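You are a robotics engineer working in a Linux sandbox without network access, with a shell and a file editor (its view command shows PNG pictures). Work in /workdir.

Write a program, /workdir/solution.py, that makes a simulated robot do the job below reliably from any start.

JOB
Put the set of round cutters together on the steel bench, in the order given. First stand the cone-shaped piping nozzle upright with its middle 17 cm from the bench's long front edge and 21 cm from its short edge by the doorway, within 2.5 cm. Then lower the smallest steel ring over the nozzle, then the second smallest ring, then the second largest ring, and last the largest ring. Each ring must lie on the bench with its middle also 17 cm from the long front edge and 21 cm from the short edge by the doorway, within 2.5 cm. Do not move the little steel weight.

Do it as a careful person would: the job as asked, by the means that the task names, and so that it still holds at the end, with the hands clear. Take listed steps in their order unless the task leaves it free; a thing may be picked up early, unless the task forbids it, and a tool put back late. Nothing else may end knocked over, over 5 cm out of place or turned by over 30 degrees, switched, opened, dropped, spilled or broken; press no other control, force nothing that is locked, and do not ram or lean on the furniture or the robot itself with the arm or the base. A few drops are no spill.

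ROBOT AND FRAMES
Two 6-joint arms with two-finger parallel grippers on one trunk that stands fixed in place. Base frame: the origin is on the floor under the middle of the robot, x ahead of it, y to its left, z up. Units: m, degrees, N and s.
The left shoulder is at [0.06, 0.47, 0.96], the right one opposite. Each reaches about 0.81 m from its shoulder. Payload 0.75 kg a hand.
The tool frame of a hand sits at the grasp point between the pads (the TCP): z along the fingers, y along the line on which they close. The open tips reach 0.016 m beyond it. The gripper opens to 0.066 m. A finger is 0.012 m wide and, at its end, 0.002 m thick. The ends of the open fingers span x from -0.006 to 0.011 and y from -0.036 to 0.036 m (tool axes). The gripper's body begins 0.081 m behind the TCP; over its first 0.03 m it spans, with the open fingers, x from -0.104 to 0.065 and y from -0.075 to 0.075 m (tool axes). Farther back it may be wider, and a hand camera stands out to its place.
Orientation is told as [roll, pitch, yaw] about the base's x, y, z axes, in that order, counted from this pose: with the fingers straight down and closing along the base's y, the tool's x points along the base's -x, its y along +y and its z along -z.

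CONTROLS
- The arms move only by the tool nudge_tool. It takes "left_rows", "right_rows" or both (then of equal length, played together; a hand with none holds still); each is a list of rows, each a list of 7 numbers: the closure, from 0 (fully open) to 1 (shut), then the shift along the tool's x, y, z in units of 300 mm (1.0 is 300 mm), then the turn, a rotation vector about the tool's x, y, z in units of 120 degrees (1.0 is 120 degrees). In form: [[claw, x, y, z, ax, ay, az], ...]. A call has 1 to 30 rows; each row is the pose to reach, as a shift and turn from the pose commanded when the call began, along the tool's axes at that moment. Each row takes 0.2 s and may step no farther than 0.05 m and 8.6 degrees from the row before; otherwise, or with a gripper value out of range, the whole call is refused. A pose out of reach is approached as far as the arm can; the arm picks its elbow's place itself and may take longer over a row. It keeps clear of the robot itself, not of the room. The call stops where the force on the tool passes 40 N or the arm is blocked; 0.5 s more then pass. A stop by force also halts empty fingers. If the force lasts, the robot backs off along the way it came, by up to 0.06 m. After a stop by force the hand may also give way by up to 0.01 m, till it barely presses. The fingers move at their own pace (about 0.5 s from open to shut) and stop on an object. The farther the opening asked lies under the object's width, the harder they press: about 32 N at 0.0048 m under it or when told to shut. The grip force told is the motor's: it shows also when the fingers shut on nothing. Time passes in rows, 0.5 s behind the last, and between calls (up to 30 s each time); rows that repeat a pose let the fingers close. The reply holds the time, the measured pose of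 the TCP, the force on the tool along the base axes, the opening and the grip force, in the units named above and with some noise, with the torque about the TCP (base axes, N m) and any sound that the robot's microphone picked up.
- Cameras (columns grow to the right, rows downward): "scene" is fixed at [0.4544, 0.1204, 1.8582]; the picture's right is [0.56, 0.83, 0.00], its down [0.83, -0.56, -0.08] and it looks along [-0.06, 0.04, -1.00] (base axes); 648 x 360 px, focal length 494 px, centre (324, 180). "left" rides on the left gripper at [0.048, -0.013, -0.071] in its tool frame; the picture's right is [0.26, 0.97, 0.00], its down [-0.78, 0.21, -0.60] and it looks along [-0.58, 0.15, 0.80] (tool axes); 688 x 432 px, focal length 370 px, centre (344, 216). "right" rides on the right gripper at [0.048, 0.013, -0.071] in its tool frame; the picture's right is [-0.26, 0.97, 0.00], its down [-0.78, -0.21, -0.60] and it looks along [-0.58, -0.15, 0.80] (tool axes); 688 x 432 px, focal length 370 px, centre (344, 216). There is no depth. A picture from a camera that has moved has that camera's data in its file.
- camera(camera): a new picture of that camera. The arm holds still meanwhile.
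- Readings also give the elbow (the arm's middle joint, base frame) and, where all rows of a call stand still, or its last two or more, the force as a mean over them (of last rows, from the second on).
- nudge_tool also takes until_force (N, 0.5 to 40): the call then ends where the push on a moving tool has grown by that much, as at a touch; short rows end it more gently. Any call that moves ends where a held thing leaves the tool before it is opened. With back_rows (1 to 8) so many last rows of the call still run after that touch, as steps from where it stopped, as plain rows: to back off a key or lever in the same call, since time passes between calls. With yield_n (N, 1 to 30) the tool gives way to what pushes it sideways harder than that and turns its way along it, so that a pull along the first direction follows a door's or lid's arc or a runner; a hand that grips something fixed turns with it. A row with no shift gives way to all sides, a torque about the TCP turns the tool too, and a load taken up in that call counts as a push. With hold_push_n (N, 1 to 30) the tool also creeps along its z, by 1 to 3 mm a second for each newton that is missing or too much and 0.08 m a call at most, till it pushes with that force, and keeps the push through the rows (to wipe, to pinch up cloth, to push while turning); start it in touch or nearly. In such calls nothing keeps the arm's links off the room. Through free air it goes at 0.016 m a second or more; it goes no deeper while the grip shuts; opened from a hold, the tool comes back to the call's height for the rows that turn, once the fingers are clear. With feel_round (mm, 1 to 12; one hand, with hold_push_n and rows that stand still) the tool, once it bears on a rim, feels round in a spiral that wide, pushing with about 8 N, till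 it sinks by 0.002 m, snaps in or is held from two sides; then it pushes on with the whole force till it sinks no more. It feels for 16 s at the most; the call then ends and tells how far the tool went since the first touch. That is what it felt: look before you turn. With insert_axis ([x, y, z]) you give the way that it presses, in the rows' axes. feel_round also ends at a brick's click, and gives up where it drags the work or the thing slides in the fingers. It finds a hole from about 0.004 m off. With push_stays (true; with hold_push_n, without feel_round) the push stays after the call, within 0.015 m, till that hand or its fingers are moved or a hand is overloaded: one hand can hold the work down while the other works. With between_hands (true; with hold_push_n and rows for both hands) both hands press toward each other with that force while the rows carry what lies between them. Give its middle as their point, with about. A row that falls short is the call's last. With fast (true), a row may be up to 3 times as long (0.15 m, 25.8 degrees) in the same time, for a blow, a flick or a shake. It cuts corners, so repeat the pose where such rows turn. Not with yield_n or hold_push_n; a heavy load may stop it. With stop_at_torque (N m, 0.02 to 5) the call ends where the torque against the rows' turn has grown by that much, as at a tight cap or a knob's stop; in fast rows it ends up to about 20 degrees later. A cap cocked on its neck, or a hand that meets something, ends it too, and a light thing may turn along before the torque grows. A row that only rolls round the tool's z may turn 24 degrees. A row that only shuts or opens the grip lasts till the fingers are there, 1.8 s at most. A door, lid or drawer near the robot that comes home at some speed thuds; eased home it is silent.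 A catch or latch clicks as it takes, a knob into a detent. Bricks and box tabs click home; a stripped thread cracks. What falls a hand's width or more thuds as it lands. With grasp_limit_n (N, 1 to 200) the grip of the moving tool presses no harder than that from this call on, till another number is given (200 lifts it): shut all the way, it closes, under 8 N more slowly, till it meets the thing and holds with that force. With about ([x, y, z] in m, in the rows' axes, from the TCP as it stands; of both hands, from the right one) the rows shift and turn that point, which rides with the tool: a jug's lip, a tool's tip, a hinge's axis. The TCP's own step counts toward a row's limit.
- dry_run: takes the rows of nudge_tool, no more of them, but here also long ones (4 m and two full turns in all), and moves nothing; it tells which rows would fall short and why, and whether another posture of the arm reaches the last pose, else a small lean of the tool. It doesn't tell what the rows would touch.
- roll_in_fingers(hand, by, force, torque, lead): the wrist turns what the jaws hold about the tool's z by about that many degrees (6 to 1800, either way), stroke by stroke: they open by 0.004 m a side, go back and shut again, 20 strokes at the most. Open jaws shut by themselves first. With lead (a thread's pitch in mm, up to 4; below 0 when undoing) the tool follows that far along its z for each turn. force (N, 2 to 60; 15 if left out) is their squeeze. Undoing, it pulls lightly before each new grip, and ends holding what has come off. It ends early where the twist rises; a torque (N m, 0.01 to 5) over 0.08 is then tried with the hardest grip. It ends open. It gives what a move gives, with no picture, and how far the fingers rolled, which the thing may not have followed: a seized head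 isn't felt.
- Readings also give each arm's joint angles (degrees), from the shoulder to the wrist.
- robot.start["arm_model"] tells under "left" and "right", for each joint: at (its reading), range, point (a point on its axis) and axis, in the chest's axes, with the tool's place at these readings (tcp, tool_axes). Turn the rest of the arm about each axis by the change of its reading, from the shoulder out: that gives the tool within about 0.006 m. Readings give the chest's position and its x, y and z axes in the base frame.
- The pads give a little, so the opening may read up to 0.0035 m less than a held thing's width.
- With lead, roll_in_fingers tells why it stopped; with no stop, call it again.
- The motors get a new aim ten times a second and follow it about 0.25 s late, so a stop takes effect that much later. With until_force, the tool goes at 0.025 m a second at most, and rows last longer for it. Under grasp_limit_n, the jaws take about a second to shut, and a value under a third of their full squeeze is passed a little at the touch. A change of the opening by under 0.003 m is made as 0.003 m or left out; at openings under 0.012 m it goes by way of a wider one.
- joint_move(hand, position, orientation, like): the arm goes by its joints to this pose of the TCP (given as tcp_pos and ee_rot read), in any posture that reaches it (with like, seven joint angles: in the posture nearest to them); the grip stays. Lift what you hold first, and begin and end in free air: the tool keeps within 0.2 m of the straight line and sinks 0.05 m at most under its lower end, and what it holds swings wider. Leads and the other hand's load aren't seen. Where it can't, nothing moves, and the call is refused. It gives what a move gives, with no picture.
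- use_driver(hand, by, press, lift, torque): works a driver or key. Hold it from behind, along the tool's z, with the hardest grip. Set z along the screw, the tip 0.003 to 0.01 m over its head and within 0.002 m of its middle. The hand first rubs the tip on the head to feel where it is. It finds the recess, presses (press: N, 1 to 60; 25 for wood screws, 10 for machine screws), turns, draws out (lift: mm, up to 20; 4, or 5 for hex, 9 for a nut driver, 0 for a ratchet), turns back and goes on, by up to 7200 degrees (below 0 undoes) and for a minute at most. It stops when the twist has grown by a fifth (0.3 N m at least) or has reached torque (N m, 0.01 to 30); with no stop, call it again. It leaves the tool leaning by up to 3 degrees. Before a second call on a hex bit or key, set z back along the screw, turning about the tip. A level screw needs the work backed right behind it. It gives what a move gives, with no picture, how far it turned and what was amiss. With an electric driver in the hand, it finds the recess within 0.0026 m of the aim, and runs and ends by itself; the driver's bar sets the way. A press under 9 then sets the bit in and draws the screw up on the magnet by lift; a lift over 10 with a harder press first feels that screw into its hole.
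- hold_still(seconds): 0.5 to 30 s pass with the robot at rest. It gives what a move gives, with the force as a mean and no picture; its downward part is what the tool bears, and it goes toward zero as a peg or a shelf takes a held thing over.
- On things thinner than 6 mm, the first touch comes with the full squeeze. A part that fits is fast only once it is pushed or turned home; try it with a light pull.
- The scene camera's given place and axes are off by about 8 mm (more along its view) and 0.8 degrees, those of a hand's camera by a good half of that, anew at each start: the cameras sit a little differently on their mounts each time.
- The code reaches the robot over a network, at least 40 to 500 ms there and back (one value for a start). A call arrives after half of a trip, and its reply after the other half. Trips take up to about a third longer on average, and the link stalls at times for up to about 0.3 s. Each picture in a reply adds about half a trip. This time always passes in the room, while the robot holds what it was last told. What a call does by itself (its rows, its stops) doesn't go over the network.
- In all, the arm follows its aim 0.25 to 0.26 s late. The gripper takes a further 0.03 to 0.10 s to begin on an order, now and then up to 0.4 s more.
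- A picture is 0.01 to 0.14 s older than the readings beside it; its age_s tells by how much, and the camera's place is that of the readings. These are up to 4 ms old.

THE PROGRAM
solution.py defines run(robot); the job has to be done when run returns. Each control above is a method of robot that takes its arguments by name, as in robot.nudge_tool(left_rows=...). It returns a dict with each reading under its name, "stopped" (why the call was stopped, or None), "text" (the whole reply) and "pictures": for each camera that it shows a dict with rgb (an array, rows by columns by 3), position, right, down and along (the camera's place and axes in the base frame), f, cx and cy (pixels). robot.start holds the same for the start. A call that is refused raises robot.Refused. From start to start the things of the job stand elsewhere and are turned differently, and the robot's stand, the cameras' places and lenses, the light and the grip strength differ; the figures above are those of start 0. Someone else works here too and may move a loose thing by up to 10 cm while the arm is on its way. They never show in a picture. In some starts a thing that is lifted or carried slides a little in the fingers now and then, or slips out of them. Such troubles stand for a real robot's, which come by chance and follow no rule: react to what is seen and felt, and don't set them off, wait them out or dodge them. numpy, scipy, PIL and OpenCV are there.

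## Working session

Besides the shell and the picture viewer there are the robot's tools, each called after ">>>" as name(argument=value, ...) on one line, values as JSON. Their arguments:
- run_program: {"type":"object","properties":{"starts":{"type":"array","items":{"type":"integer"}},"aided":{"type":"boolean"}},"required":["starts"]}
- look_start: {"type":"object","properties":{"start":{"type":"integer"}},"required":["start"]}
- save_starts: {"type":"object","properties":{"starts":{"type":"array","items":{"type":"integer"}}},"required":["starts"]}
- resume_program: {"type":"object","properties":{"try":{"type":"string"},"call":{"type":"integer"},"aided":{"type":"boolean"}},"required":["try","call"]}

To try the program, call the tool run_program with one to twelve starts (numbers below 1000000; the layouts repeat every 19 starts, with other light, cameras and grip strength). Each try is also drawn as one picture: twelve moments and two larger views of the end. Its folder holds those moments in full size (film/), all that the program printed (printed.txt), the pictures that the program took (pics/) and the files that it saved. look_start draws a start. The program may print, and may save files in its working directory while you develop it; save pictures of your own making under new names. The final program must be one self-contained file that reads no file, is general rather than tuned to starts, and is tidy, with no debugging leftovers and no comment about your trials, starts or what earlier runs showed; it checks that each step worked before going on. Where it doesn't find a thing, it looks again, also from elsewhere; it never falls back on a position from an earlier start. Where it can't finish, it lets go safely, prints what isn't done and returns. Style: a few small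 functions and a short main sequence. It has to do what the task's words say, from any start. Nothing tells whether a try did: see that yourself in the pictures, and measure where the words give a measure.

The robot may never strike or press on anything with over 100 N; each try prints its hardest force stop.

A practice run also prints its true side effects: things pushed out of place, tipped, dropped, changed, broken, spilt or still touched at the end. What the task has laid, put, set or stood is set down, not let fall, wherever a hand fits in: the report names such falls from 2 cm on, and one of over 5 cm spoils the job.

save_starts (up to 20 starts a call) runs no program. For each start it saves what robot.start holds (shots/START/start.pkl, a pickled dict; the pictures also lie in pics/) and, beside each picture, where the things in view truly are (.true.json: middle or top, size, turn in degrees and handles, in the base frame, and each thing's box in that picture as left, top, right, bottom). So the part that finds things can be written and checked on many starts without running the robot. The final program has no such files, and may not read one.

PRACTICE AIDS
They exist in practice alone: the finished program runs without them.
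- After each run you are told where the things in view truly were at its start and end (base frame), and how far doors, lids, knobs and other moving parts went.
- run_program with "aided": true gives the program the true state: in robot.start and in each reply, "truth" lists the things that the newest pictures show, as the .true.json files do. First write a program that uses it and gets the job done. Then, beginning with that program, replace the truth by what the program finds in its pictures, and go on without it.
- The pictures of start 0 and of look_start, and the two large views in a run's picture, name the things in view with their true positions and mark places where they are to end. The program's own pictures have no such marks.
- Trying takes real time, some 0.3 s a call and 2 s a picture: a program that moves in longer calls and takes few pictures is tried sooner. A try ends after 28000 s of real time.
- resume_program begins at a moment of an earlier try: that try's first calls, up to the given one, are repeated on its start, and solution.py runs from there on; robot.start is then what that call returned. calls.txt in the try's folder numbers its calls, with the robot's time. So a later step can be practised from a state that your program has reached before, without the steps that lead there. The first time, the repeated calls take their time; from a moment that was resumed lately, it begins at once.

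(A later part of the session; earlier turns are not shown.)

```bash
cd /workdir && cat src/f_job.py
```

```text
# ---------------------------------------------------------------- looking with the hand

# How far off a guess may be: metres level and upward, and degrees of lean.
ANYWHERE, ROUGH, NEAR, CLOSE = (0.03, 0.008, 10), (0.016, 0.011, 3), (0.007, 0.004, 2), (0.003, 0.003, 1.5)
ON_BENCH, BESIDE, NUDGED = (0.016, 0.005, 1), (0.004, 0.0005, 0.1), (0.0015, 0.001, 0.1)
HELD, SLID, HOME, DROPPED = (0.003, 0.003, 3), (0.005, 0.005, 10), (0.006, 0.0015, 0.7), (0.02, 0.003, 7)


def sighting(view, shape, guess, doubt):
    return find(view, shape, guess, (*doubt, 20 if shape is NOZZLE else 0.01))


def sight(view, shape, guess, doubt, share=0.15, support=0.45):
    """The pose of a shape near a guess, or None if the picture does not show it there."""
    seen = sighting(view, shape, guess, doubt)
    plain = seen.support > support and seen.share > share
    return seen.pose if plain and abs(seen.pose.place[2] - guess.place[2]) < 0.002 + 2 * doubt[1] else None


def nested(shape):
    """A shape as it shows in the nest."""
    return shape if shape is NOZZLE else Nest([(shape, Pose(np.zeros(3)))])


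def is_false_nozzle(view, pose):
    """Whether what was taken for the nozzle looks more like the weight or the flank of a ring."""
    spot = Pose(NOZZLE.middle(pose) * [1, 1, 0] + UP * NOZZLE.bottom(pose))
    support = sighting(view, NOZZLE, pose, CLOSE).support
    rivals = [(shape, sight(view, shape, spot, ROUGH if shape in RINGS else NEAR, 0.5, support))
              for shape in [WEIGHT] + RINGS * int(support < 0.7)]
    return any(rival and apart(rival.place, spot.place) < shape.radius + 0.004 for shape, rival in rivals)


def is_false_ring(view, ring, pose):
    """Whether what was taken for a ring looks more like a larger one that lies farther off."""
    ray = pose.carry(UP * ring.height) - view.camera.place
    own, *larger = (sighting(view, other, pose.moved(ray * (other.radius / ring.radius - 1)), HELD).support
                    for other in RINGS[RINGS.index(ring):][:2])
    return any(support > own + 0.035 for support in larger)


def ways_to_lie(shape, place):
    return [Pose(place)] + [shape.resting(place, leaning, heading) for leaning in shape.leanings for heading in range(0, 360, 30)]


def likeliest(sightings):
    """The pose of the best sighting, or None if none is plain."""
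    plain = [seen for seen in sightings if seen.score > 0.25 and seen.share > 0.5]
    return max(plain, key=lambda seen: seen.score).pose if plain else None


def seek(view, shape, place):
    """The pose of a shape on the bench about a place, however it has come to lie, or None."""
    sightings = [sighting(view, shape, guess, ANYWHERE) for guess in ways_to_lie(shape, place)]
    return likeliest(seen for seen in sightings if abs(shape.bottom(seen.pose) - place[2]) < 0.02)


def seek_at_nest(view, ring, place):
    """The pose of a ring that lies round the nest, on it or beside it, or None."""
    def is_borne(pose):
        most = NOZZLE.height if apart(ring.middle(pose), place) < ring.radius + 0.005 else 0.008
        return -0.005 < ring.bottom(pose) - place[2] < most
    home = sighting(view, nested(ring), Pose(place), HOME)
    guesses = ways_to_lie(ring, place) + [Pose(place + ring.height * UP)] if home.support < 0.75 else []
    sightings = [home] + [sighting(view, ring, guess, DROPPED) for guess in guesses]
    return likeliest(seen for seen in sightings if is_borne(seen.pose))


def views_of(arm, place, axes):
    """Pictures of a place on the bench, from one side and then from another."""
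    for shift in ([0, 0, 0], [0.012, 0.025, -0.04]):
        arm.travel(hover(place, axes) @ Pose(shift))
        yield arm.look()


def inspect(arm, shape, expected, axes):
    """Find a shape where it is expected or near there; tells its pose as the arm has it, or None."""
    guess = expected.moved(arm.offset)
    place = below(shape.middle(guess)) + arm.offset[2] * UP
    for view in views_of(arm, place, axes):
        pose = sight(view, shape, guess, ROUGH, 0.5) or seek(view, shape, place)
        if pose and not (is_false_nozzle(view, pose) if shape is NOZZLE else is_false_ring(view, shape, pose)):
            return arm.level_by(pose)
    return None


def read_nest(arm, placed, place, axes):
    """Look at the things that were put together; tells the pose of each one that is there, from the outermost in."""
    best = {}
    for view in views_of(arm, place + arm.offset, axes):
        found, guess = {}, Pose(place + arm.offset)
        for shape in placed[::-1]:
            pose = sight(view, nested(shape), guess, BESIDE if found else ON_BENCH, 0.15 if found else 0.5)
            if pose:
                found[shape] = guess = pose
                view.screens.append((shape, pose))
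            elif not found:
                break
        best = max(best, found, key=len)
        if len(best) == len(placed):
            break
    return best


def follow_nest(view, found, doubt):
    """Find the nest again, first as a whole and then its outermost thing by itself; tells the new poses."""
    outer, before = next(iter(found.items()))
    parts = [(shape, before.inverse() @ pose) for shape, pose in found.items()]
    whole = sight(view, Nest(parts), before, doubt, 0.1)
    if whole is None:
        raise Trouble('the nest is not seen through the ring in the hand')
    return {shape: whole @ at for shape, at in parts} | {outer: sight(view, nested(outer), whole, NUDGED) or whole}


# ---------------------------------------------------------------- handling

class Carry:
    """One thing on its way in one hand."""
    OVER_RINGS, OVER_TIP = 0.04, NOZZLE.height + 0.014
    LIGHT, FIRM = 7, 200  # newtons of grip; a hard squeeze can shoot the cone out of the fingers

    def __init__(self, plan, others):
        self.plan, self.arm, self.shape, self.axes = plan, plan.arm, plan.shape, plan.putting
        self.hold, self.origin, self.height = hold_of(plan.shape, plan.tilt, plan.side), None, self.OVER_RINGS
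        if any(other is NOZZLE and off_path(place, plan.start.place, plan.end.place) < plan.shape.radius + 0.02
               for other, place in others):
            self.height = self.OVER_TIP

    @property
    def pose(self):
        return self.arm.tool @ self.hold

    def at(self, pose, height=0.0, axes=None):
        """The tool pose that has the thing so high over a pose."""
        return holding(self.hold, pose.moved(height * UP), self.axes if axes is None else axes)

    def grasp(self, pose):
        """The tool pose that grips the thing at a pose, with the fingertips off the bench."""
        tool = self.at(pose, 0, self.plan.taking)
        room = tool.carry(hand_parts(gape(self.shape)))[..., 2].min() - self.shape.bottom(pose)
        return tool.moved(UP * max(0, 0.001 - room))

    def take(self, pose):
        """Grip the thing that was seen at a pose, and lift it."""
        arm, shape = self.arm, self.shape
        arm.grip(gape(shape))
        arm.travel(self.grasp(pose) @ Pose([0, 0, -0.045]))
        arm.settle(self.grasp(pose) @ Pose([0, 0, -0.03]), within=0.003)
        pose = sight(arm.look(), shape, pose, CLOSE)
        if pose is None:
            raise Trouble(f'the {shape.name} is no longer where it was')
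        arm.settle(self.grasp(pose), within=0.002)
        arm.grip(0, grasp_limit_n=self.LIGHT if shape is NOZZLE else self.FIRM)
        if not self.gripped():
            raise Trouble(f'the fingers did not get the {shape.name}')
        self.origin, self.hold = pose, arm.tool.inverse() @ pose
        arm.move(arm.tool.moved(self.height * UP), pace=0.015)

    def gripped(self):
        """Whether the fingers stand as far apart as the thing is thick."""
        width = 2 * self.shape.radius
        least, most = (0.0005, 0.007) if is_wide(self.shape) else (min(width - 0.008, width * 0.8 - 0.01), width + 0.003)
        return least < self.arm.opening < most

    def check(self):
        """See how the thing sits in the fingers; tells the picture."""
        view = self.arm.look()
        held, slid = (sighting(view, self.shape, self.pose, doubt) for doubt in (HELD, SLID))
        seen = slid if slid.score > held.score + 0.025 else held
        if seen.support < 0.3 or not self.gripped():
            raise Trouble(f'the {self.shape.name} is not seen in the hand')
        self.hold = self.arm.tool.inverse() @ seen.pose
        view.screens.append((self.shape, seen.pose))
        return view

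    def sink(self, tool):
        """Go down to a tool pose in short steps; tells whether nothing bore the thing on the way."""
        left, before = self.arm.tool.place[2] - tool.place[2], np.inf
        while 0.0025 < left < before - 0.002:
            self.arm.move(tool.moved(UP * max(0, left - 0.005)), pace=0.005)
            left, before = self.arm.tool.place[2] - tool.place[2], left
        return left < 0.005

    def touch_down(self):
        """Sink straight down till the bench bears the thing."""
        if self.sink(self.arm.tool.moved(-0.04 * UP)):
            raise Trouble(f'the {self.shape.name} finds no support')

    def set_down(self, pose):
        """Carry the thing to a pose and set it on the bench."""
        self.arm.move(*self.arm.way(self.arm.tool, self.at(pose, self.height)))
        self.check()
        self.arm.settle(self.at(pose, 0.016), within=0.002)
        self.touch_down()

    def bring_over(self, nest, inner):
        """Carry a ring up to the nest, and then over the nozzle's tip."""
        short = nest.moved((self.shape.radius + inner.radius + 0.01) * unit(self.origin.place - nest.place))
        self.arm.move(*self.arm.way(self.arm.tool, self.at(short, self.height)), self.at(short, self.OVER_TIP))
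        self.check()
        self.arm.move(self.at(short, self.OVER_TIP), self.at(nest, self.OVER_TIP), pace=0.015)

    def look_through(self, found, doubt):
        """See the ring and, through it, the things of the nest; tells their poses."""
        found = follow_nest(self.check(), found, doubt)
        if lean(next(iter(found.values())).axes.T @ self.pose.axes) > LEVEL:
            raise Trouble(f'the {self.shape.name} has turned in the fingers')
        return found

    def thread(self, rim, found):
        """Sink a ring past a rim, a pinched one till the fingertips are just above that; tells whether it went, and level."""
        tool = self.at(rim, -0.02)
        if is_wide(self.shape):
            tool = tool.moved(UP * (rim.place[2] + 0.002 - tool.carry(Fingers.BLADE)[:, 2].min()))
        if not self.sink(tool):
            return False
        view = self.arm.look()
        view.screens += found.items()
        return lean((sight(view, self.shape, self.pose, SLID, support=0.65) or rim).axes) < LEVEL

    def lower_over(self, found):
        """Lower a ring round the things of the nest; where it catches, lift it and come down a little turned and aside."""
        inner = next(iter(found))
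        self.bring_over(found[inner], inner)
        for count in range(7):
            found = self.look_through(found, NEAR)
            self.sink(self.at(found[inner], inner.height + 0.008))
            found = self.look_through(found, CLOSE)
            if self.thread(found[inner].moved(yawed(144 * count) @ [0.0004 * count, 0, inner.height]), found):
                return None if is_wide(self.shape) else self.touch_down()
            turned = yawed((12, -12, 0)[count % 3]) @ self.plan.putting
            self.axes = turned if self.arm.strain(self.at(found[inner], 0, turned)) < np.inf else self.plan.putting
            self.arm.move(self.at(found[inner], self.OVER_TIP), pace=0.015)
        raise Trouble(f'the {self.shape.name} does not go over the {inner.name}')

    def put_away(self):
        """Set the thing where it came from, or aside if it did not stand there, as long as the fingers have it."""
        if self.origin and self.gripped():
            pose, axes = (self.origin, self.plan.taking) if self.plan.nests else (self.plan.end.moved(self.arm.offset), None)
            raised = self.arm.tool.moved(UP * max(0, self.OVER_TIP + pose.place[2] - self.pose.place[2]))
            self.arm.move(raised, *self.arm.way(raised, self.at(pose, self.OVER_TIP, axes)), self.at(pose, 0.02, axes), pace=0.015)
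            self.touch_down()

    def let_go(self):
        self.arm.grip(max(self.arm.opening, 0.014 if is_wide(self.shape) else gape(self.shape)))
        self.arm.move(self.arm.tool @ Pose([0, 0, -0.05]), pace=0.015)
        self.arm.grip(Arm.SPAN)


# ---------------------------------------------------------------- the job

class Job:
    """What has been put together so far, and where the other things were last seen or looked for in vain."""

    def __init__(self, robot):
        self.robot, self.corner, self.viewpoint = robot, None, None
        self.placed, self.in_place, self.failed = [], [], []
        self.arms = [Arm(robot, side) for side in ('left', 'right')]
        self.last, self.misses, self.slack = {}, [], 0.008
        for arm in self.arms:
            arm.calibrate(robot.start['pictures'][arm.side])

    def survey(self):
        """Park the arms and look at the bench from above."""
        for arm in self.arms:
            arm.park()
        view = View(self.robot.camera(camera='scene')['pictures']['scene'])
        for link in self.arms[0].links() + self.arms[1].links():
            view.block(link, 2)
        self.corner = self.corner or find_corner(view)
        return Survey(view, self.corner, self.placed)

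    def lead(self, survey, shape):
        """The most likely pose of a shape among those that were searched least; where the hand keeps failing comes later."""
        last = self.last.get(shape, Pose(survey.goal))
        spots = [Pose(place) for place in survey.places_of(shape)]
        near = [spot for spot in spots if apart(spot.place, last.place) < 0.12 or shape not in self.last]
        round_about = [Pose(below(last.place) + yawed(yaw) @ [far, 0, 0]) for far in (0.08, 0.18) for yaw in range(0, 360, 60)]
        poses = near[:2 * (lean(last.axes) < LEVEL)] + [last] + near + spots
        poses.sort(key=lambda pose: sum(apart(pose.place, plan.start.place) < 0.03 for plan in self.failed) // 2)
        poses += [pose for pose in round_about if (self.corner.local(pose.place)[:2] > 0.02).all()]
        return min(poses, key=lambda pose: sum(apart(pose.place, miss) < 0.015 for miss in self.misses))

    def align(self, offset):
        """Take note of how far the arms' readings lie from what the picture from above tells."""
        for arm in self.arms:
            arm.offset = offset

    def locate(self, survey, shape, aside):
        """Find a shape with a hand's camera; tells the plan for it and its pose as that arm has it."""
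        expected = self.lead(survey, shape)
        self.misses.append(expected.place)
        for _ in range(3):
            on_nest = bool(self.placed) and apart(shape.middle(expected), survey.nest) < shape.radius + self.placed[-1].radius
            plan = plan_move(self.arms, survey, shape, expected, aside or on_nest, self.failed)
            pose = inspect(plan.arm, shape, expected, plan.taking)
            if pose is None:
                break
            if not on_nest:
                self.align(np.r_[plan.arm.offset[:2], shape.bottom(pose) - BENCH_Z])
            seen = self.last[shape] = pose.moved(-plan.arm.offset)
            alike = lean(expected.axes.T @ seen.axes) < LEVEL
            surveyed = any(np.array_equal(expected.place, place) for place in survey.places_of(shape))
            if alike and np.linalg.norm(seen.place - expected.place) < 0.022:
                self.align(pose.place - expected.place if surveyed else plan.arm.offset)
                self.misses.clear()
                return plan, pose
            if alike and surveyed and not self.placed and np.linalg.norm(pose.place - expected.place) < 0.055:
                self.align(pose.place - expected.place)
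                self.misses.clear()
                raise Trouble(f'the cameras differ on the place of the {shape.name}; looking again')
            expected = seen
        raise Trouble(f'the {shape.name} is not where it seemed to be')

    def check_nest(self, survey):
        """See that all that was placed still lies together; tells the pose of each, from the outermost in."""
        arm, axes = self.viewpoint
        found = read_nest(arm, self.placed, survey.nest, axes)
        if not found or len(self.placed) == 2 > len(found):
            lost = self.placed[0 if found else -1]
            self.placed, self.last[lost] = ORDER[:ORDER.index(lost)], Pose(survey.nest)
            raise Trouble(f'the {lost.name} is not in its place')
        self.align(found[self.placed[-1]].place - survey.nest)
        self.in_place = [shape for shape, pose in found.items() if apart(pose.place - arm.offset, survey.goal) < TOLERANCE]
        return found

    def confirm(self, survey, ring):
        """See how a ring lies that was let go at the nest, and count it as placed if it lies round that."""
        arm, axes = self.viewpoint
        place = survey.nest + arm.offset
        pose = next(filter(None, (seek_at_nest(view, ring, place) for view in views_of(arm, place, axes))), None)
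        if pose:
            self.last[ring] = pose.moved(-arm.offset)
            self.placed += [ring] * survey.is_home(self.last[ring])

    def move(self, survey, plan, pose):
        """Take a thing that was seen at a pose to where the plan has it end."""
        shape, found = plan.shape, None
        if plan.nests and self.placed:
            self.viewpoint = plan.arm, plan.putting
            found = self.check_nest(survey)
        carry = Carry(plan, survey.others(shape, plan.start.place, not plan.nests))
        try:
            carry.take(pose)
            if found:
                carry.lower_over(found)
            else:
                carry.set_down(plan.end.moved(plan.arm.offset))
                self.placed += [shape] * plan.nests
        except Trouble:
            self.failed.append(plan)
            carry.put_away()
            raise
        finally:
            if carry.origin:
                self.last[shape] = Pose(below(shape.middle(carry.pose) - plan.arm.offset))
            carry.let_go()
            if found and apart(self.last[shape].place, survey.nest) < 0.06:
                self.confirm(survey, shape)

    def step(self):
        """Look at the bench and do the next thing that is to do."""
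        survey = self.survey()
        if self.placed == [NOZZLE] and apart(survey.nest, survey.goal) > self.slack:
            self.placed, self.slack = [], self.slack + 0.002
        elif self.placed == ORDER:
            self.check_nest(survey)
        else:
            due = ORDER[len(self.placed)]
            shape = survey.in_way_of(due) or due
            plan, pose = self.locate(survey, shape, shape is not due)
            if shape is due and survey.is_home(pose.moved(-plan.arm.offset)):
                self.placed.append(shape)
            else:
                self.move(survey, plan, pose)


def attempt(robot, action):
    """Do something and tell of any trouble on the way."""
    try:
        action()
    except (Trouble, robot.Refused) as trouble:
        print(f'Trouble: {trouble}')


def run(robot):
    job, furthest, in_vain = Job(robot), 0, 0
    while len(job.in_place) < len(ORDER) and in_vain < PATIENCE:
        attempt(robot, job.step)
        in_vain = 0 if len(job.placed) > furthest else in_vain + 1
        furthest = max(furthest, len(job.placed))
    for arm in job.arms:
        attempt(robot, arm.park)
    missing = [shape.name for shape in ORDER if shape not in job.in_place]
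    print(f'Not done. Not seen in place: {", ".join(missing)}.' if missing else 'Done.')
```

```bash
cd /workdir && cp solution.py old/final_037.py && cp -r src old/src9 && cat src/b_vision.py src/d_scene.py
```

```text
# ---------------------------------------------------------------- shapes

class Shape:
    """A round thing, given as (radius, height) from its foot up, in mm, and the degrees it may lean by after a fall."""

    def __init__(self, name, profile, wall=0.0, facets=0, leanings=()):
        self.name, self.wall, self.facets, self.leanings = name, wall / 1000, facets, leanings
        self.radii, self.levels = np.array(profile, float).T / 1000
        self.radius, self.height = self.radii.max(), self.levels[-1]

    def outside(self, points):
        """How far points lie outside the flank."""
        flank = np.interp(points[..., 2], self.levels, self.radii)
        return np.hypot(points[..., 0], points[..., 1]) - flank

    def skin(self, pose):
        """Points on the thing as it lies at a pose."""
        angles = np.linspace(0, 2 * np.pi, 24, endpoint=False)
        loop = np.c_[np.cos(angles), np.sin(angles), 0 * angles]
        return pose.carry(np.vstack([loop * np.interp(z, self.levels, self.radii) + UP * z
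                                     for z in (0, 0.7 * self.height, self.height)]))

    def middle(self, pose):
        return pose.carry(UP * self.height / 2)

    def bottom(self, pose):
        return self.skin(pose)[:, 2].min()

    def resting(self, place, leaning, heading):
        """The pose in which it touches the bench with its middle over a place, its top leaning toward a heading."""
        pose = Pose(np.zeros(3), yawed(heading) @ pitched(leaning) @ yawed(180))
        return pose.moved(place - np.r_[self.middle(pose)[:2], self.bottom(pose)])

    def hides(self, points, eye):
        """Which points the wall hides from the eye."""
        rays = eye - points
        first, last = np.sort(([[0], [self.height]] - points[:, 2]) / (rays[:, 2] + 1e-12), axis=0).clip(0, 1)
        nearest = np.clip(-(points * rays)[:, :2].sum(1) / (rays[:, :2] ** 2).sum(1), first, last)
        gaps = self.outside(points + np.array([first, nearest, last])[..., None] * rays)
        return (gaps.min(0) < 0.001) & (np.maximum(gaps[0], gaps[2]) > -0.0025) & (last - first > 0.007)

    def outline(self, eye, hollow=True):
        """Points on the edges seen from the eye, their directions and half widths."""
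        sides = self.facets or 48
        angles = np.arange(sides + 1) * 2 * np.pi / sides
        outward = np.c_[np.cos(angles), np.sin(angles), 0 * angles]
        loops = [outward * r + UP * z for r, z in zip(self.radii, self.levels)]
        facing = [(np.cross(np.diff(low, axis=0), (high - low)[1:]) * (eye - low[1:])).sum(1) > 0
                  for low, high in zip(loops, loops[1:])]

        def rim(loop, drawn=np.s_[:], half_width=0.0):
            return segments(loop[:-1][drawn], loop[1:][drawn], eye, min(0.004, loop[0, 0] / 4.5), half_width)

        parts = [rim(loop, below != above) for loop, below, above in zip(loops[1:], facing, facing[1:])]
        for end, beyond in ((0, eye[2] < 0), (-1, eye[2] > self.height)):
            if beyond:
                parts.append(rim(loops[end] - outward * self.wall / 2, half_width=self.wall / 2))
                continue
            inside = rim(loops[end] - outward * self.wall, ~facing[end] & (hollow and self.wall > 0))
            exits = inside[:, :3] + (eye - inside[:, :3]) * self.height / (abs(eye[2] - self.levels[end]) + 1e-9)
            parts += [rim(loops[end], facing[end]), inside[self.outside(exits) < -self.wall - 0.001]]
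        for low, high, faces in zip(loops, loops[1:], facing):
            drawn = faces | np.roll(faces, 1) if self.facets else faces != np.roll(faces, 1)
            parts.append(segments(low[:-1][drawn], high[:-1][drawn], eye, 0.0035))
        return np.vstack(parts)


def segments(starts, ends, eye, spacing, half_width=0.0):
    """Rows of (point, direction, half width) along straight edges, evenly spaced as the eye sees them."""
    lengths = np.linalg.norm(np.cross(ends - starts, unit(eye - starts)), axis=1)
    marks = np.arange(spacing / 2, lengths.sum(), spacing)
    edge, shares = np.divmod(np.interp(marks, np.r_[0, lengths.cumsum()], np.arange(len(lengths) + 1)), 1)
    starts, ways = starts[edge.astype(int)], (ends - starts)[edge.astype(int)]
    return np.c_[starts + shares[:, None] * ways, unit(ways), np.full(len(marks), half_width)]


class Nest:
    """Shapes that stand round each other, each at its pose in the nest's axes; only the smallest ring shows its inner foot."""

    def __init__(self, parts):
        self.parts = parts

    def outline(self, eye):
        rows = []
        for shape, at in self.parts:
            edges = shape.outline(at.local(eye), hollow=shape is RINGS[0])
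            edges[:, :3], edges[:, 3:6] = at.carry(edges[:, :3]), edges[:, 3:6] @ at.axes.T
            for other, there in self.parts:
                if other is not shape:
                    edges = edges[~other.hides(there.local(edges[:, :3]), there.local(eye))]
            rows.append(edges)
        return np.vstack(rows)


class Fingers:
    """The outline of both fingers in the tool's axes."""
    TIP, HEEL, PALM, BACK_TIP, BACK = np.array(
        [[8.7, 0, 16], [-0.9, 0, 16], [-13.7, 3.4, -20], [8.7, 2.7, 16], [16.25, 17.7, -20]]) / 1000
    BLADE = np.vstack([TIP, HEEL, BACK_TIP, box([-24], (7, 27), [-48]), box([20.4], (6, 26), [-40])])
    KNUCKLE = np.vstack([box([x], (6, 28), [z]) for x, z in ((-24, -48), (18, -35), (24, -39), (30, -47), (33, -58))])
    BOXES = [box((-3, 10), (0, 6), (8, 16)), box((-7, 12), (0, 11), (-3, 8)), box((-14, 16), (0, 18), (-20, -3)),
             box((-24, 24), (3, 27), (-40, -20)), box((-24, 32), (7, 27), (-72, -40))]

    def __init__(self, opening):
        self.opening = opening

    def both(self, points):
        return [(points + [0, self.opening / 2, 0]) * [1, side, 1] for side in (1, -1)]

    def bodies(self):
        """Convex bodies that cover the fingers."""
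        return self.both(self.BLADE) + self.both(self.KNUCKLE)

    def outline(self, eye):
        parts = []
        for tip, heel, palm, back_tip, back in self.both(
                np.array([self.TIP, self.HEEL, self.PALM, self.BACK_TIP, self.BACK])):
            parts += [segments(tip[None], heel[None], eye, 0.0013),
                      segments(np.array([heel, back_tip]), np.array([palm, back]), eye, 0.002)]
        return np.vstack(parts)


NOZZLE = Shape('nozzle', [(12, 0), (12, 5), (4.2, 42)], wall=1.2, facets=7, leanings=[101])
RINGS = [Shape(f'{size} mm ring', [(size / 2 - 0.2, 0), (size / 2 - 0.2, 30)], wall=1.2, leanings=[25, 90])
         for size in (44, 54, 64, 74)]
WEIGHT = Shape('weight', [(10, 0), (10, 17), (7, 27)])
BOWL = Shape('bowl', [(45, 0), (78, 38), (85, 76)], wall=2.0)
ORDER = [NOZZLE] + RINGS


# ---------------------------------------------------------------- seeing

class View:
    """A picture with its camera, its edges and what hides parts of it."""
    BINS = 12

    def __init__(self, picture, correction=Pose(np.zeros(3))):
        axes = np.array([picture[key] for key in ('right', 'down', 'along')], float).T
        self.camera = correction @ Pose(picture['position'], Rotation.from_matrix(axes).as_matrix())
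        self.focal, self.centre = picture['f'], np.array([picture['cx'], picture['cy']]) - 0.5
        self.rgb = picture['rgb']
        grey = np.sqrt(picture['rgb'].astype(np.float32).mean(2) + 4)
        detail = cv2.GaussianBlur(grey, (0, 0), 0.7) - cv2.GaussianBlur(grey, (0, 0), 3)
        slope = np.dstack([cv2.Sobel(detail, -1, 1, 0), cv2.Sobel(detail, -1, 0, 1)])
        self.slope = slope / (5 * np.percentile(np.linalg.norm(slope, axis=2), 30) + 0.1)
        self.clear = np.ones(grey.shape, np.uint8)
        self.screens, self.spread = [], {}

    def pixels(self, points):
        seen = self.camera.local(points)
        return self.centre + self.focal * seen[..., :2] / np.maximum(seen[..., 2:], 1e-3)

    def block(self, points, margin):
        """Leave out the part of the picture that a convex body covers."""
        hull = cv2.convexHull(np.clip(self.pixels(points), -5000, 5000).astype(np.int32))
        cv2.fillConvexPoly(self.clear, hull, 0)
        cv2.polylines(self.clear, [hull], True, 0, 2 * margin)

    def sample(self, image, pixels):
        return cv2.remap(image, pixels.astype(np.float32), None, cv2.INTER_LINEAR)

    def edges_near(self, reach):
        """Per edge direction, how strong an edge lies within so many pixels."""
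        if reach not in self.spread:
            power = (self.slope ** 2).sum(2)
            maps = []
            for angle in np.arange(self.BINS) * np.pi / self.BINS:
                along = (self.slope @ np.float32([np.cos(angle), np.sin(angle)])) ** 2 / (power + 1e-6)
                strength = cv2.GaussianBlur(along ** 4 * power / (power + 1), (0, 0), 1.0)
                disc = cv2.getStructuringElement(cv2.MORPH_ELLIPSE, (2 * reach + 1,) * 2)
                maps.append(np.where(self.clear, cv2.GaussianBlur(cv2.dilate(strength, disc), (0, 0), 0.3 + reach / 2), 0.3))
            self.spread[reach] = np.pad(np.float32(maps), ((0, 0), (1, 1), (1, 1)), constant_values=0.3)
        return self.spread[reach]

    def trace(self, shape, pose):
        """A shape's edges at a pose: points, pixels, normals, half widths, and which are in sight."""
        edges = shape.outline(pose.local(self.camera.place))
        points, ways = pose.carry(edges[:, :3]), edges[:, 3:6] @ pose.axes.T
        pixels = self.pixels(points)
        normals = unit(self.pixels(points + 1e-4 * ways) - pixels)[:, ::-1] * [1, -1]
        across = np.cross(ways, pose.axes[:, 2]) * edges[:, 6:]
        widths = np.abs(((self.pixels(points + across) - pixels) * normals).sum(1))
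        widths = np.where(edges[:, 6] > 0, np.hypot(widths, 1.0), 0)
        visible = self.sample(self.clear, pixels[None])[0] > 0
        visible &= (np.abs(pixels - self.centre) < self.centre - 3).all(1)
        for other, at in self.screens:
            visible &= ~other.hides(at.local(points), at.local(self.camera.place))
        return points, pixels, normals, widths, visible

    def nearest_edges(self, pixels, normals, widths, reach):
        """For each point, the offset along its normal to the best edge, and that edge's worth."""
        steps = np.arange(-reach, reach + 0.01, 0.25)
        strength = worth = 0
        for side in (-1, 1):
            spots = pixels[:, None] + (steps + side * widths[:, None])[..., None] * normals[:, None]
            slope = self.sample(self.slope, spots)
            along = (slope * normals[:, None]).sum(2) ** 2
            power = (slope ** 2).sum(2) + 1e-9
            strength = strength + (along / power) ** 2 * along ** 0.25
            worth = worth + (along / power) ** 2 * along / (along + 1) / 2
        best = (strength * (1 - 0.35 * (steps / reach) ** 2)).argmax(1)
        return steps[best], worth[np.arange(len(best)), best]


class Sighting:
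    """Where a shape was found, the share of it in sight, and how well edges bear it out."""

    def __init__(self, pose, share=0.0, support=0.0, strain=0.0):
        self.pose, self.share, self.support = pose, share, support
        self.score = (support - 0.3) * np.sqrt(share) - 0.004 * strain


def refine(view, shape, pose, guess, spread, reaches):
    """Pull a shape's outline onto the picture's edges, held to a guess within its spread."""
    firmness = np.linalg.inv(spread @ spread.T)
    for reach in reaches:
        points, pixels, normals, widths, visible = view.trace(shape, pose)
        if visible.sum() < 12:
            return Sighting(pose)
        offsets, worth = view.nearest_edges(pixels, normals, widths, reach)
        moves = [np.tile(axis, (len(points), 1)) for axis in np.eye(3)]
        moves += [np.cross(axis, points - pose.place) for axis in np.eye(3)]
        rates = np.array([((view.pixels(points + 1e-5 * move) - pixels) * normals).sum(1) / 1e-5 for move in moves]).T
        step = np.zeros(6)
        for _ in range(4):
            weights = visible * worth / (1 + ((offsets - rates @ step) / (0.3 * reach)) ** 2) / (0.5 + 0.2 * reach) ** 2
            step = np.linalg.solve(rates.T @ (rates * weights[:, None]) + firmness,
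                                   rates.T @ (weights * offsets) + firmness @ pose.gap_to(guess))
        pose = pose.moved(step[:3], step[3:])
    support = (worth * np.exp(-(offsets - rates @ step) ** 2 / 2))[visible].mean()
    return Sighting(pose, visible.mean(), support, pose.gap_to(guess) @ firmness @ pose.gap_to(guess))


def rough_scores(view, shape, guess, changes, reach):
    """How well edges fit the shape for each change (shift, turn) of the guess."""
    points, _, normals, _, visible = view.trace(shape, guess)
    for other, at in view.screens:
        keep = ~other.hides(at.local(points), at.local(view.camera.place))
        points, normals = points[keep], normals[keep]
    every = len(points) // 70 + 1
    arms, normals = points[::every] - guess.place, normals[::every]
    if not len(arms):
        return np.zeros(len(changes))
    bins = np.round(np.arctan2(normals[:, 1], normals[:, 0]) / np.pi * view.BINS).astype(int) % view.BINS
    maps = view.edges_near(reach)
    pixels = view.pixels(guess.place + changes[:, None, :3] + arms @ Rotation.from_rotvec(-changes[:, 3:]).as_matrix())
    columns, rows = np.clip(pixels + 1.5, 0, [maps.shape[2] - 1, maps.shape[1] - 1]).astype(int).transpose(2, 0, 1)
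    return maps[bins, rows, columns].mean(1)


def find(view, shape, guess, doubt, tries=8):
    """The best sighting of a shape near a guess; doubt is in m level and upward, and in degrees of lean and spin."""
    level, upward, leaning, spin = doubt
    spread = block_diag(np.diag([level, level, upward]), guess.axes * np.radians([leaning, leaning, spin]))
    scale = np.linalg.norm(guess.place - view.camera.place) / view.focal
    chance = np.random.default_rng(0)
    draws = 1.2 * chance.normal(size=(int(np.clip(8 * (level / scale) ** 2, 1500, 30000)), 6))
    for reach, keep in ((4, 150), (4, 60), (2, 40)):
        scores = rough_scores(view, shape, guess, draws @ spread.T, reach) - 0.002 * (draws ** 2).sum(1)
        best = draws[np.argsort(-scores)[:keep]]
        jitter = reach * np.array([scale, scale, 1.5 * scale, 0.007, 0.007, 0.05]) / np.linalg.norm(spread, axis=0)
        draws = np.vstack([best, np.repeat(best, 20, 0) + chance.normal(size=(20 * keep, 6)) * np.minimum(jitter, 0.5)])
    starts = [np.zeros(6)]
    for change in best @ spread.T:
        if len(starts) < tries and all(np.linalg.norm((change - other)[:3]) > 6 * scale for other in starts):
            starts.append(change)
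    sightings = [refine(view, shape, guess.moved(start[:3], start[3:]), guess, spread, (6, 4, 3, 2, 2)) for start in starts]
    best = max(sightings, key=lambda sighting: sighting.score)
    return refine(view, shape, best.pose, guess, spread, (3, 2, 2, 1.5, 1.5))


# ---------------------------------------------------------------- the bench from above

def bench_grid(frame, xs, ys):
    return frame.carry(np.dstack([*np.meshgrid(xs, ys, indexing='ij'), np.zeros((len(xs), len(ys)))]))


def peaks(scores, size, count):
    """The cells of the highest local maxima."""
    cells = np.argwhere(scores == ndimage.maximum_filter(scores, size, mode='wrap'))
    return [tuple(cell) for cell in cells[np.argsort(-scores[tuple(cells.T)])[:count]]]


def pattern_of(shape, lean):
    """How a shape shows from above, leaning so many cells per metre of height, as layers and a window."""
    cells = np.dstack(np.mgrid[-32:33, -32:33]) @ [1, 1j] + 1e-6
    slices = [(cells - lean * (level - 0.015), (np.interp(level, shape.levels, shape.radii) - shape.wall / 2) / CELL)
              for level in np.linspace(0, shape.height, 9)]
    gaps = np.array([abs(offsets) - radius for offsets, radius in slices])
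    ways = np.array([(offsets / abs(offsets)) ** 2 for offsets, _ in slices])
    outside, inside = gaps.min(0), 1 / (1 + np.exp(gaps.min(0)))
    if shape in RINGS:
        edges = np.exp(-gaps[-1] ** 2 / 3) * ways[-1] + 0.6 * np.exp(-gaps[0] ** 2 / 3) * ways[0]
        wall, window = (outside < 0) & (gaps.max(0) > 0), outside < 5
        shine, shade = (0.5 - gaps[-1] ** 2 / 1.5) * np.exp(-gaps[-1] ** 2 / 1.5), -0.2 * (wall + inside)
    else:
        edges = 0.6 * np.exp(-outside ** 2 / 3) * np.take_along_axis(ways, gaps.argmin(0)[None], 0)[0]
        wall, window = 2 * inside, outside < 8
        shine, shade = 0 * inside, -0.15 / (1 + np.exp(outside / 2 - 1)) + (0.3 if shape is WEIGHT else -0.1) * inside
    layers = [edges.real, edges.imag, np.maximum(abs(edges), 0.4 * wall) / 2, shine, shade]
    return np.float32(np.dstack(layers) * window[..., None]), np.float32(window)


class Overhead:
    """The scene picture laid flat, as layers: edge directions, edge strength, bright lines and shade."""

    def __init__(self, view, goal=None):
        self.view, self.grid = view, bench_grid(Pose([0.086, -0.664, BENCH_Z]), np.arange(464) * CELL, np.arange(764) * CELL)
        pixels = view.pixels(self.grid + 0.015 * UP).astype(np.float32)
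        grey = np.log(np.float32(view.rgb).mean(2) + 8)
        grey = cv2.remap(grey, pixels, None, cv2.INTER_CUBIC, borderMode=cv2.BORDER_REPLICATE)
        self.seen = view.sample(view.clear, pixels) > 0
        by_x, by_y = np.gradient(cv2.GaussianBlur(grey, (0, 0), 0.6))
        (xx, xy), yy = np.gradient(by_x), np.gradient(by_y, axis=1)
        edges = (by_x + 1j * by_y) ** 2 + (xx - yy + 2j * xy) * (xx + yy)
        noise = 30 * np.percentile(abs(edges)[self.seen], 30) + 1e-6
        edges /= abs(edges) + noise
        shade = cv2.GaussianBlur(grey, (0, 0), 1) - (cv2.medianBlur(np.uint8(45 * grey), 61) + 0.5) / 45
        layers = [edges.real, edges.imag, abs(edges) / 2, -np.tanh((xx + yy) / np.sqrt(noise)) / 2, 0.4 * np.tanh(10 * shade)]
        self.layers = np.float32(np.dstack(layers) * self.seen[..., None])
        self.remoteness = 0 if goal is None else 0.4 * np.maximum(np.linalg.norm(self.grid - goal, axis=2) - 0.25, 0)

    def likeness(self, shape):
        """How much each place looks like the shape standing there."""
        scores = np.zeros(self.seen.shape)
        for row, column in 50 * np.argwhere(self.seen[32:-32, 32:-32].reshape(8, 50, 14, 50).any((1, 3))):
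            ray = self.grid[row + 57, column + 57] - self.view.camera.place
            pattern, window = pattern_of(shape, -ray[:2] @ [1, 1j] / ray[2] / CELL)
            tile = self.layers[row:row + 114, column:column + 114]
            match = sum(cv2.matchTemplate(tile[..., k], pattern[..., k], cv2.TM_CCORR) for k in range(5))
            power = cv2.matchTemplate((tile ** 2).sum(2), window, cv2.TM_CCORR)
            whole = (pattern ** 2).sum(2)
            shown = cv2.matchTemplate(np.float32(self.seen[row:row + 114, column:column + 114]), whole, cv2.TM_CCORR)
            scores[row + 32:row + 82, column + 32:column + 82] = match / np.sqrt((power + 3) * (0.7 * shown + 0.3 * whole.sum()))
        return scores

    def keep(self, cells):
        """Leave out all but these cells."""
        self.seen &= cells
        self.layers *= self.seen[..., None]

    def leave_out(self, shape, place):
        ray = place - self.view.camera.place
        for level in (-0.015, shape.height - 0.015):
            self.keep(np.linalg.norm(self.grid - place + level * (ray / ray[2] - UP), axis=2) > shape.radius + 0.004)

    def clutter(self, spread):
        return cv2.GaussianBlur(2 * self.layers[..., 2], (0, 0), spread / CELL)

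    def rings(self, rings):
        """The places of those of the rings that are seen, each on a spot of its own, the surest first."""
        if not rings:
            return {}
        scores = np.array([self.likeness(ring) * self.seen - self.remoteness for ring in rings])
        spots = [np.s_[row - 6:row + 7, column - 6:column + 7] for row, column in peaks(scores.max(0), 35, 6)]
        table = np.array([[score[spot].max(initial=0) for spot in spots] for score in scores])
        pairs = sorted(zip(*linear_sum_assignment(table, maximize=True)), key=lambda pair: -table[pair])
        return {rings[k]: self.grid[spots[at]][peaks(scores[k][spots[at]], 1, 1)[0]] for k, at in pairs if table[k, at] > 0.36}

    def traces(self, ring):
        """The places that look faintly like a ring, the most like it first."""
        scores = self.likeness(ring) * self.seen - self.remoteness
        return [self.grid[cell] for cell in peaks(scores, 35, 2) if scores[cell] > 0.28]

    def nearest(self, shape, place):
        """Where the shape most likely stands, close to a place."""
        scores = self.likeness(shape) - (np.linalg.norm(self.grid - place, axis=2) / 0.08) ** 2
        return self.grid[np.unravel_index(scores.argmax(), scores.shape)]

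    def small_things(self):
        """The places of small lone things, the most like the nozzle first."""
        nozzle, weight = self.likeness(NOZZLE), self.likeness(WEIGHT)
        scores = (np.maximum(nozzle, weight) - np.maximum(self.clutter(0.035) - 0.2, 0)) * self.seen - self.remoteness
        cells = [cell for cell in peaks(scores, 21, 5) if scores[cell] > 0.38]
        return [self.grid[cell] for cell in sorted(cells, key=lambda cell: 0.5 * weight[cell] - nozzle[cell] - scores[cell] / 2)]

    def free_places(self):
        room = ndimage.distance_transform_edt(self.seen & (self.clutter(0.004) < 0.3)) * CELL
        return self.grid[::15, ::15][room[::15, ::15] > 0.045]


def level_slopes(view, grid):
    """The slopes of brightness and of tint along a grid's two directions, and what of the grid is in sight."""
    pixels = view.pixels(grid)
    colours = np.log(view.sample(np.float32(view.rgb), pixels) + 8)
    seen = cv2.erode(view.sample(view.clear, pixels), np.ones((5, 5))) > 0
    slopes = []
    for layer, blur in ((colours.mean(2), 0.6), (colours[..., 0] - colours[..., 2], 1.0)):
        by_x, by_y = np.gradient(cv2.GaussianBlur(layer, (0, 0), blur))
        size = np.hypot(by_x, by_y)
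        slopes.append(seen * (by_x + 1j * by_y) / np.hypot(size, 4 * np.percentile(size[seen], 30) + 0.01))
    return np.complex64(np.dstack(slopes)), np.float32(seen)


def first_lines(slopes, seen):
    """For a line from each cell along its row: how surely it is a long edge with no other close inside it."""
    def along(cells):
        return cv2.blur(cells, (130, 1), anchor=(0, 0), borderType=cv2.BORDER_CONSTANT)
    strength = np.abs(cv2.blur(slopes, (15, 1))).max(2)
    crest = strength >= cv2.dilate(strength, np.ones((3, 1)))
    edge = cv2.dilate(np.clip(4 * strength - 1, 0, 1) * crest, np.ones((3, 1)))
    support = along(edge * seen) / (along(seen) + 0.1)
    sure = np.clip((support - 0.35) / 0.3, 0, 1)
    return sure - np.roll(cv2.dilate(sure, np.ones((50, 1)), anchor=(0, 0)), -4, 0) + support


def corner_at(view, places, yaw):
    """The best corner whose short edge runs at this yaw: near the robot, and with these places on it."""
    frame, steps = Pose(np.median(places, axis=0), yawed(yaw)), np.arange(-0.45, 0.35, 0.0025)
    grid = bench_grid(frame, steps, steps)
    slopes, seen = level_slopes(view, grid)
    front, side = first_lines(slopes.real, seen), first_lines(slopes.imag.swapaxes(0, 1), seen.T).T
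    lines = 0.7 * np.minimum(front, side) + 0.15 * (front + side)
    held = sum(np.outer(steps < x, steps < y) for x, y, _ in frame.local(places))
    scores = lines + 0.2 * held - np.hypot(grid[..., 0], grid[..., 1])
    cell = np.unravel_index(scores.argmax(), scores.shape)
    return scores[cell] * (lines[cell] > 1), yaw, Pose(grid[cell], frame.axes)


def find_corner(view):
    """The near corner of the bench that the rings lie on, with x along the short edge and y along the front edge."""
    places = np.array(list(Overhead(view).rings(RINGS).values()))
    if not len(places):
        raise Trouble('no ring is seen from above')
    _, yaw, _ = max(corner_at(view, places, yaw) for yaw in np.arange(-134, 45, 2))
    score, _, corner = max(corner_at(view, places, yaw + change) for change in np.arange(-2, 2.1, 0.5))
    if score <= 0:
        raise Trouble("the bench's corner is not seen")
    return corner


def find_bowl(view, corner):
    """The place of the mixing bowl, or None."""
    guesses = bench_grid(corner, [0.2, 0.45], [0.2, 0.45]).reshape(-1, 3)
    seen = max((find(view, BOWL, Pose(guess), (0.08, 0.001, 0.01, 0.01), 3) for guess in guesses),
               key=lambda sighting: sighting.score)
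    return seen.pose.place if seen.score > 0.1 else None


class Survey:
    """What lies where on the bench, given the things that have been put together."""

    def __init__(self, view, corner, placed):
        self.goal, self.placed = corner.carry([FROM_FRONT, FROM_SIDE, 0]), list(placed)
        top, loose = Overhead(view, self.goal), [ring for ring in RINGS if ring not in placed]
        top.keep((corner.local(top.grid)[..., :2] > 0.008).all(2))
        self.nest = top.nearest(placed[-1], self.goal) if placed else self.goal
        self.things = [(shape, self.nest) for shape in placed]
        bowl = find_bowl(view, corner)
        self.things += [] if bowl is None else [(BOWL, bowl)]
        for shape, place in self.things:
            top.leave_out(shape, place)
        self.rings = top.rings(loose)
        for ring, place in self.rings.items():
            top.leave_out(ring, place)
        self.small, self.faint = top.small_things(), top.traces(loose[0]) if loose else []
        self.things += list(self.rings.items()) + [(NOZZLE, place) for place in self.small]
        free = [place for place in top.free_places() if 0.09 < apart(place, self.goal) < 0.18]
        self.free = free[::len(free) // 10 + 1]

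    def places_of(self, shape):
        """Where a shape may be, the likeliest place first."""
        return self.small if shape is NOZZLE else [place for ring, place in self.rings.items() if ring is shape] + self.faint

    def is_home(self, pose):
        """Whether a ring at this pose lies flat on the bench round the things that were put together."""
        return bool(self.placed and np.linalg.norm(pose.place - self.nest) < 0.02 and lean(pose.axes) < LEVEL)

    def in_way_of(self, shape):
        """A loose ring that leaves no room for a shape at the nest, or None."""
        return next((ring for ring, place in self.rings.items()
                     if ring is not shape and apart(place, self.nest) < ring.radius + shape.radius + 0.012), None)

    def others(self, shape, start, nest=True):
        """All things but the one that lies at the start, with or without those of the nest."""
        return [(other, place) for other, place in self.things
                if (nest if place is self.nest else other is not shape or apart(place, start) > 0.03)]
```

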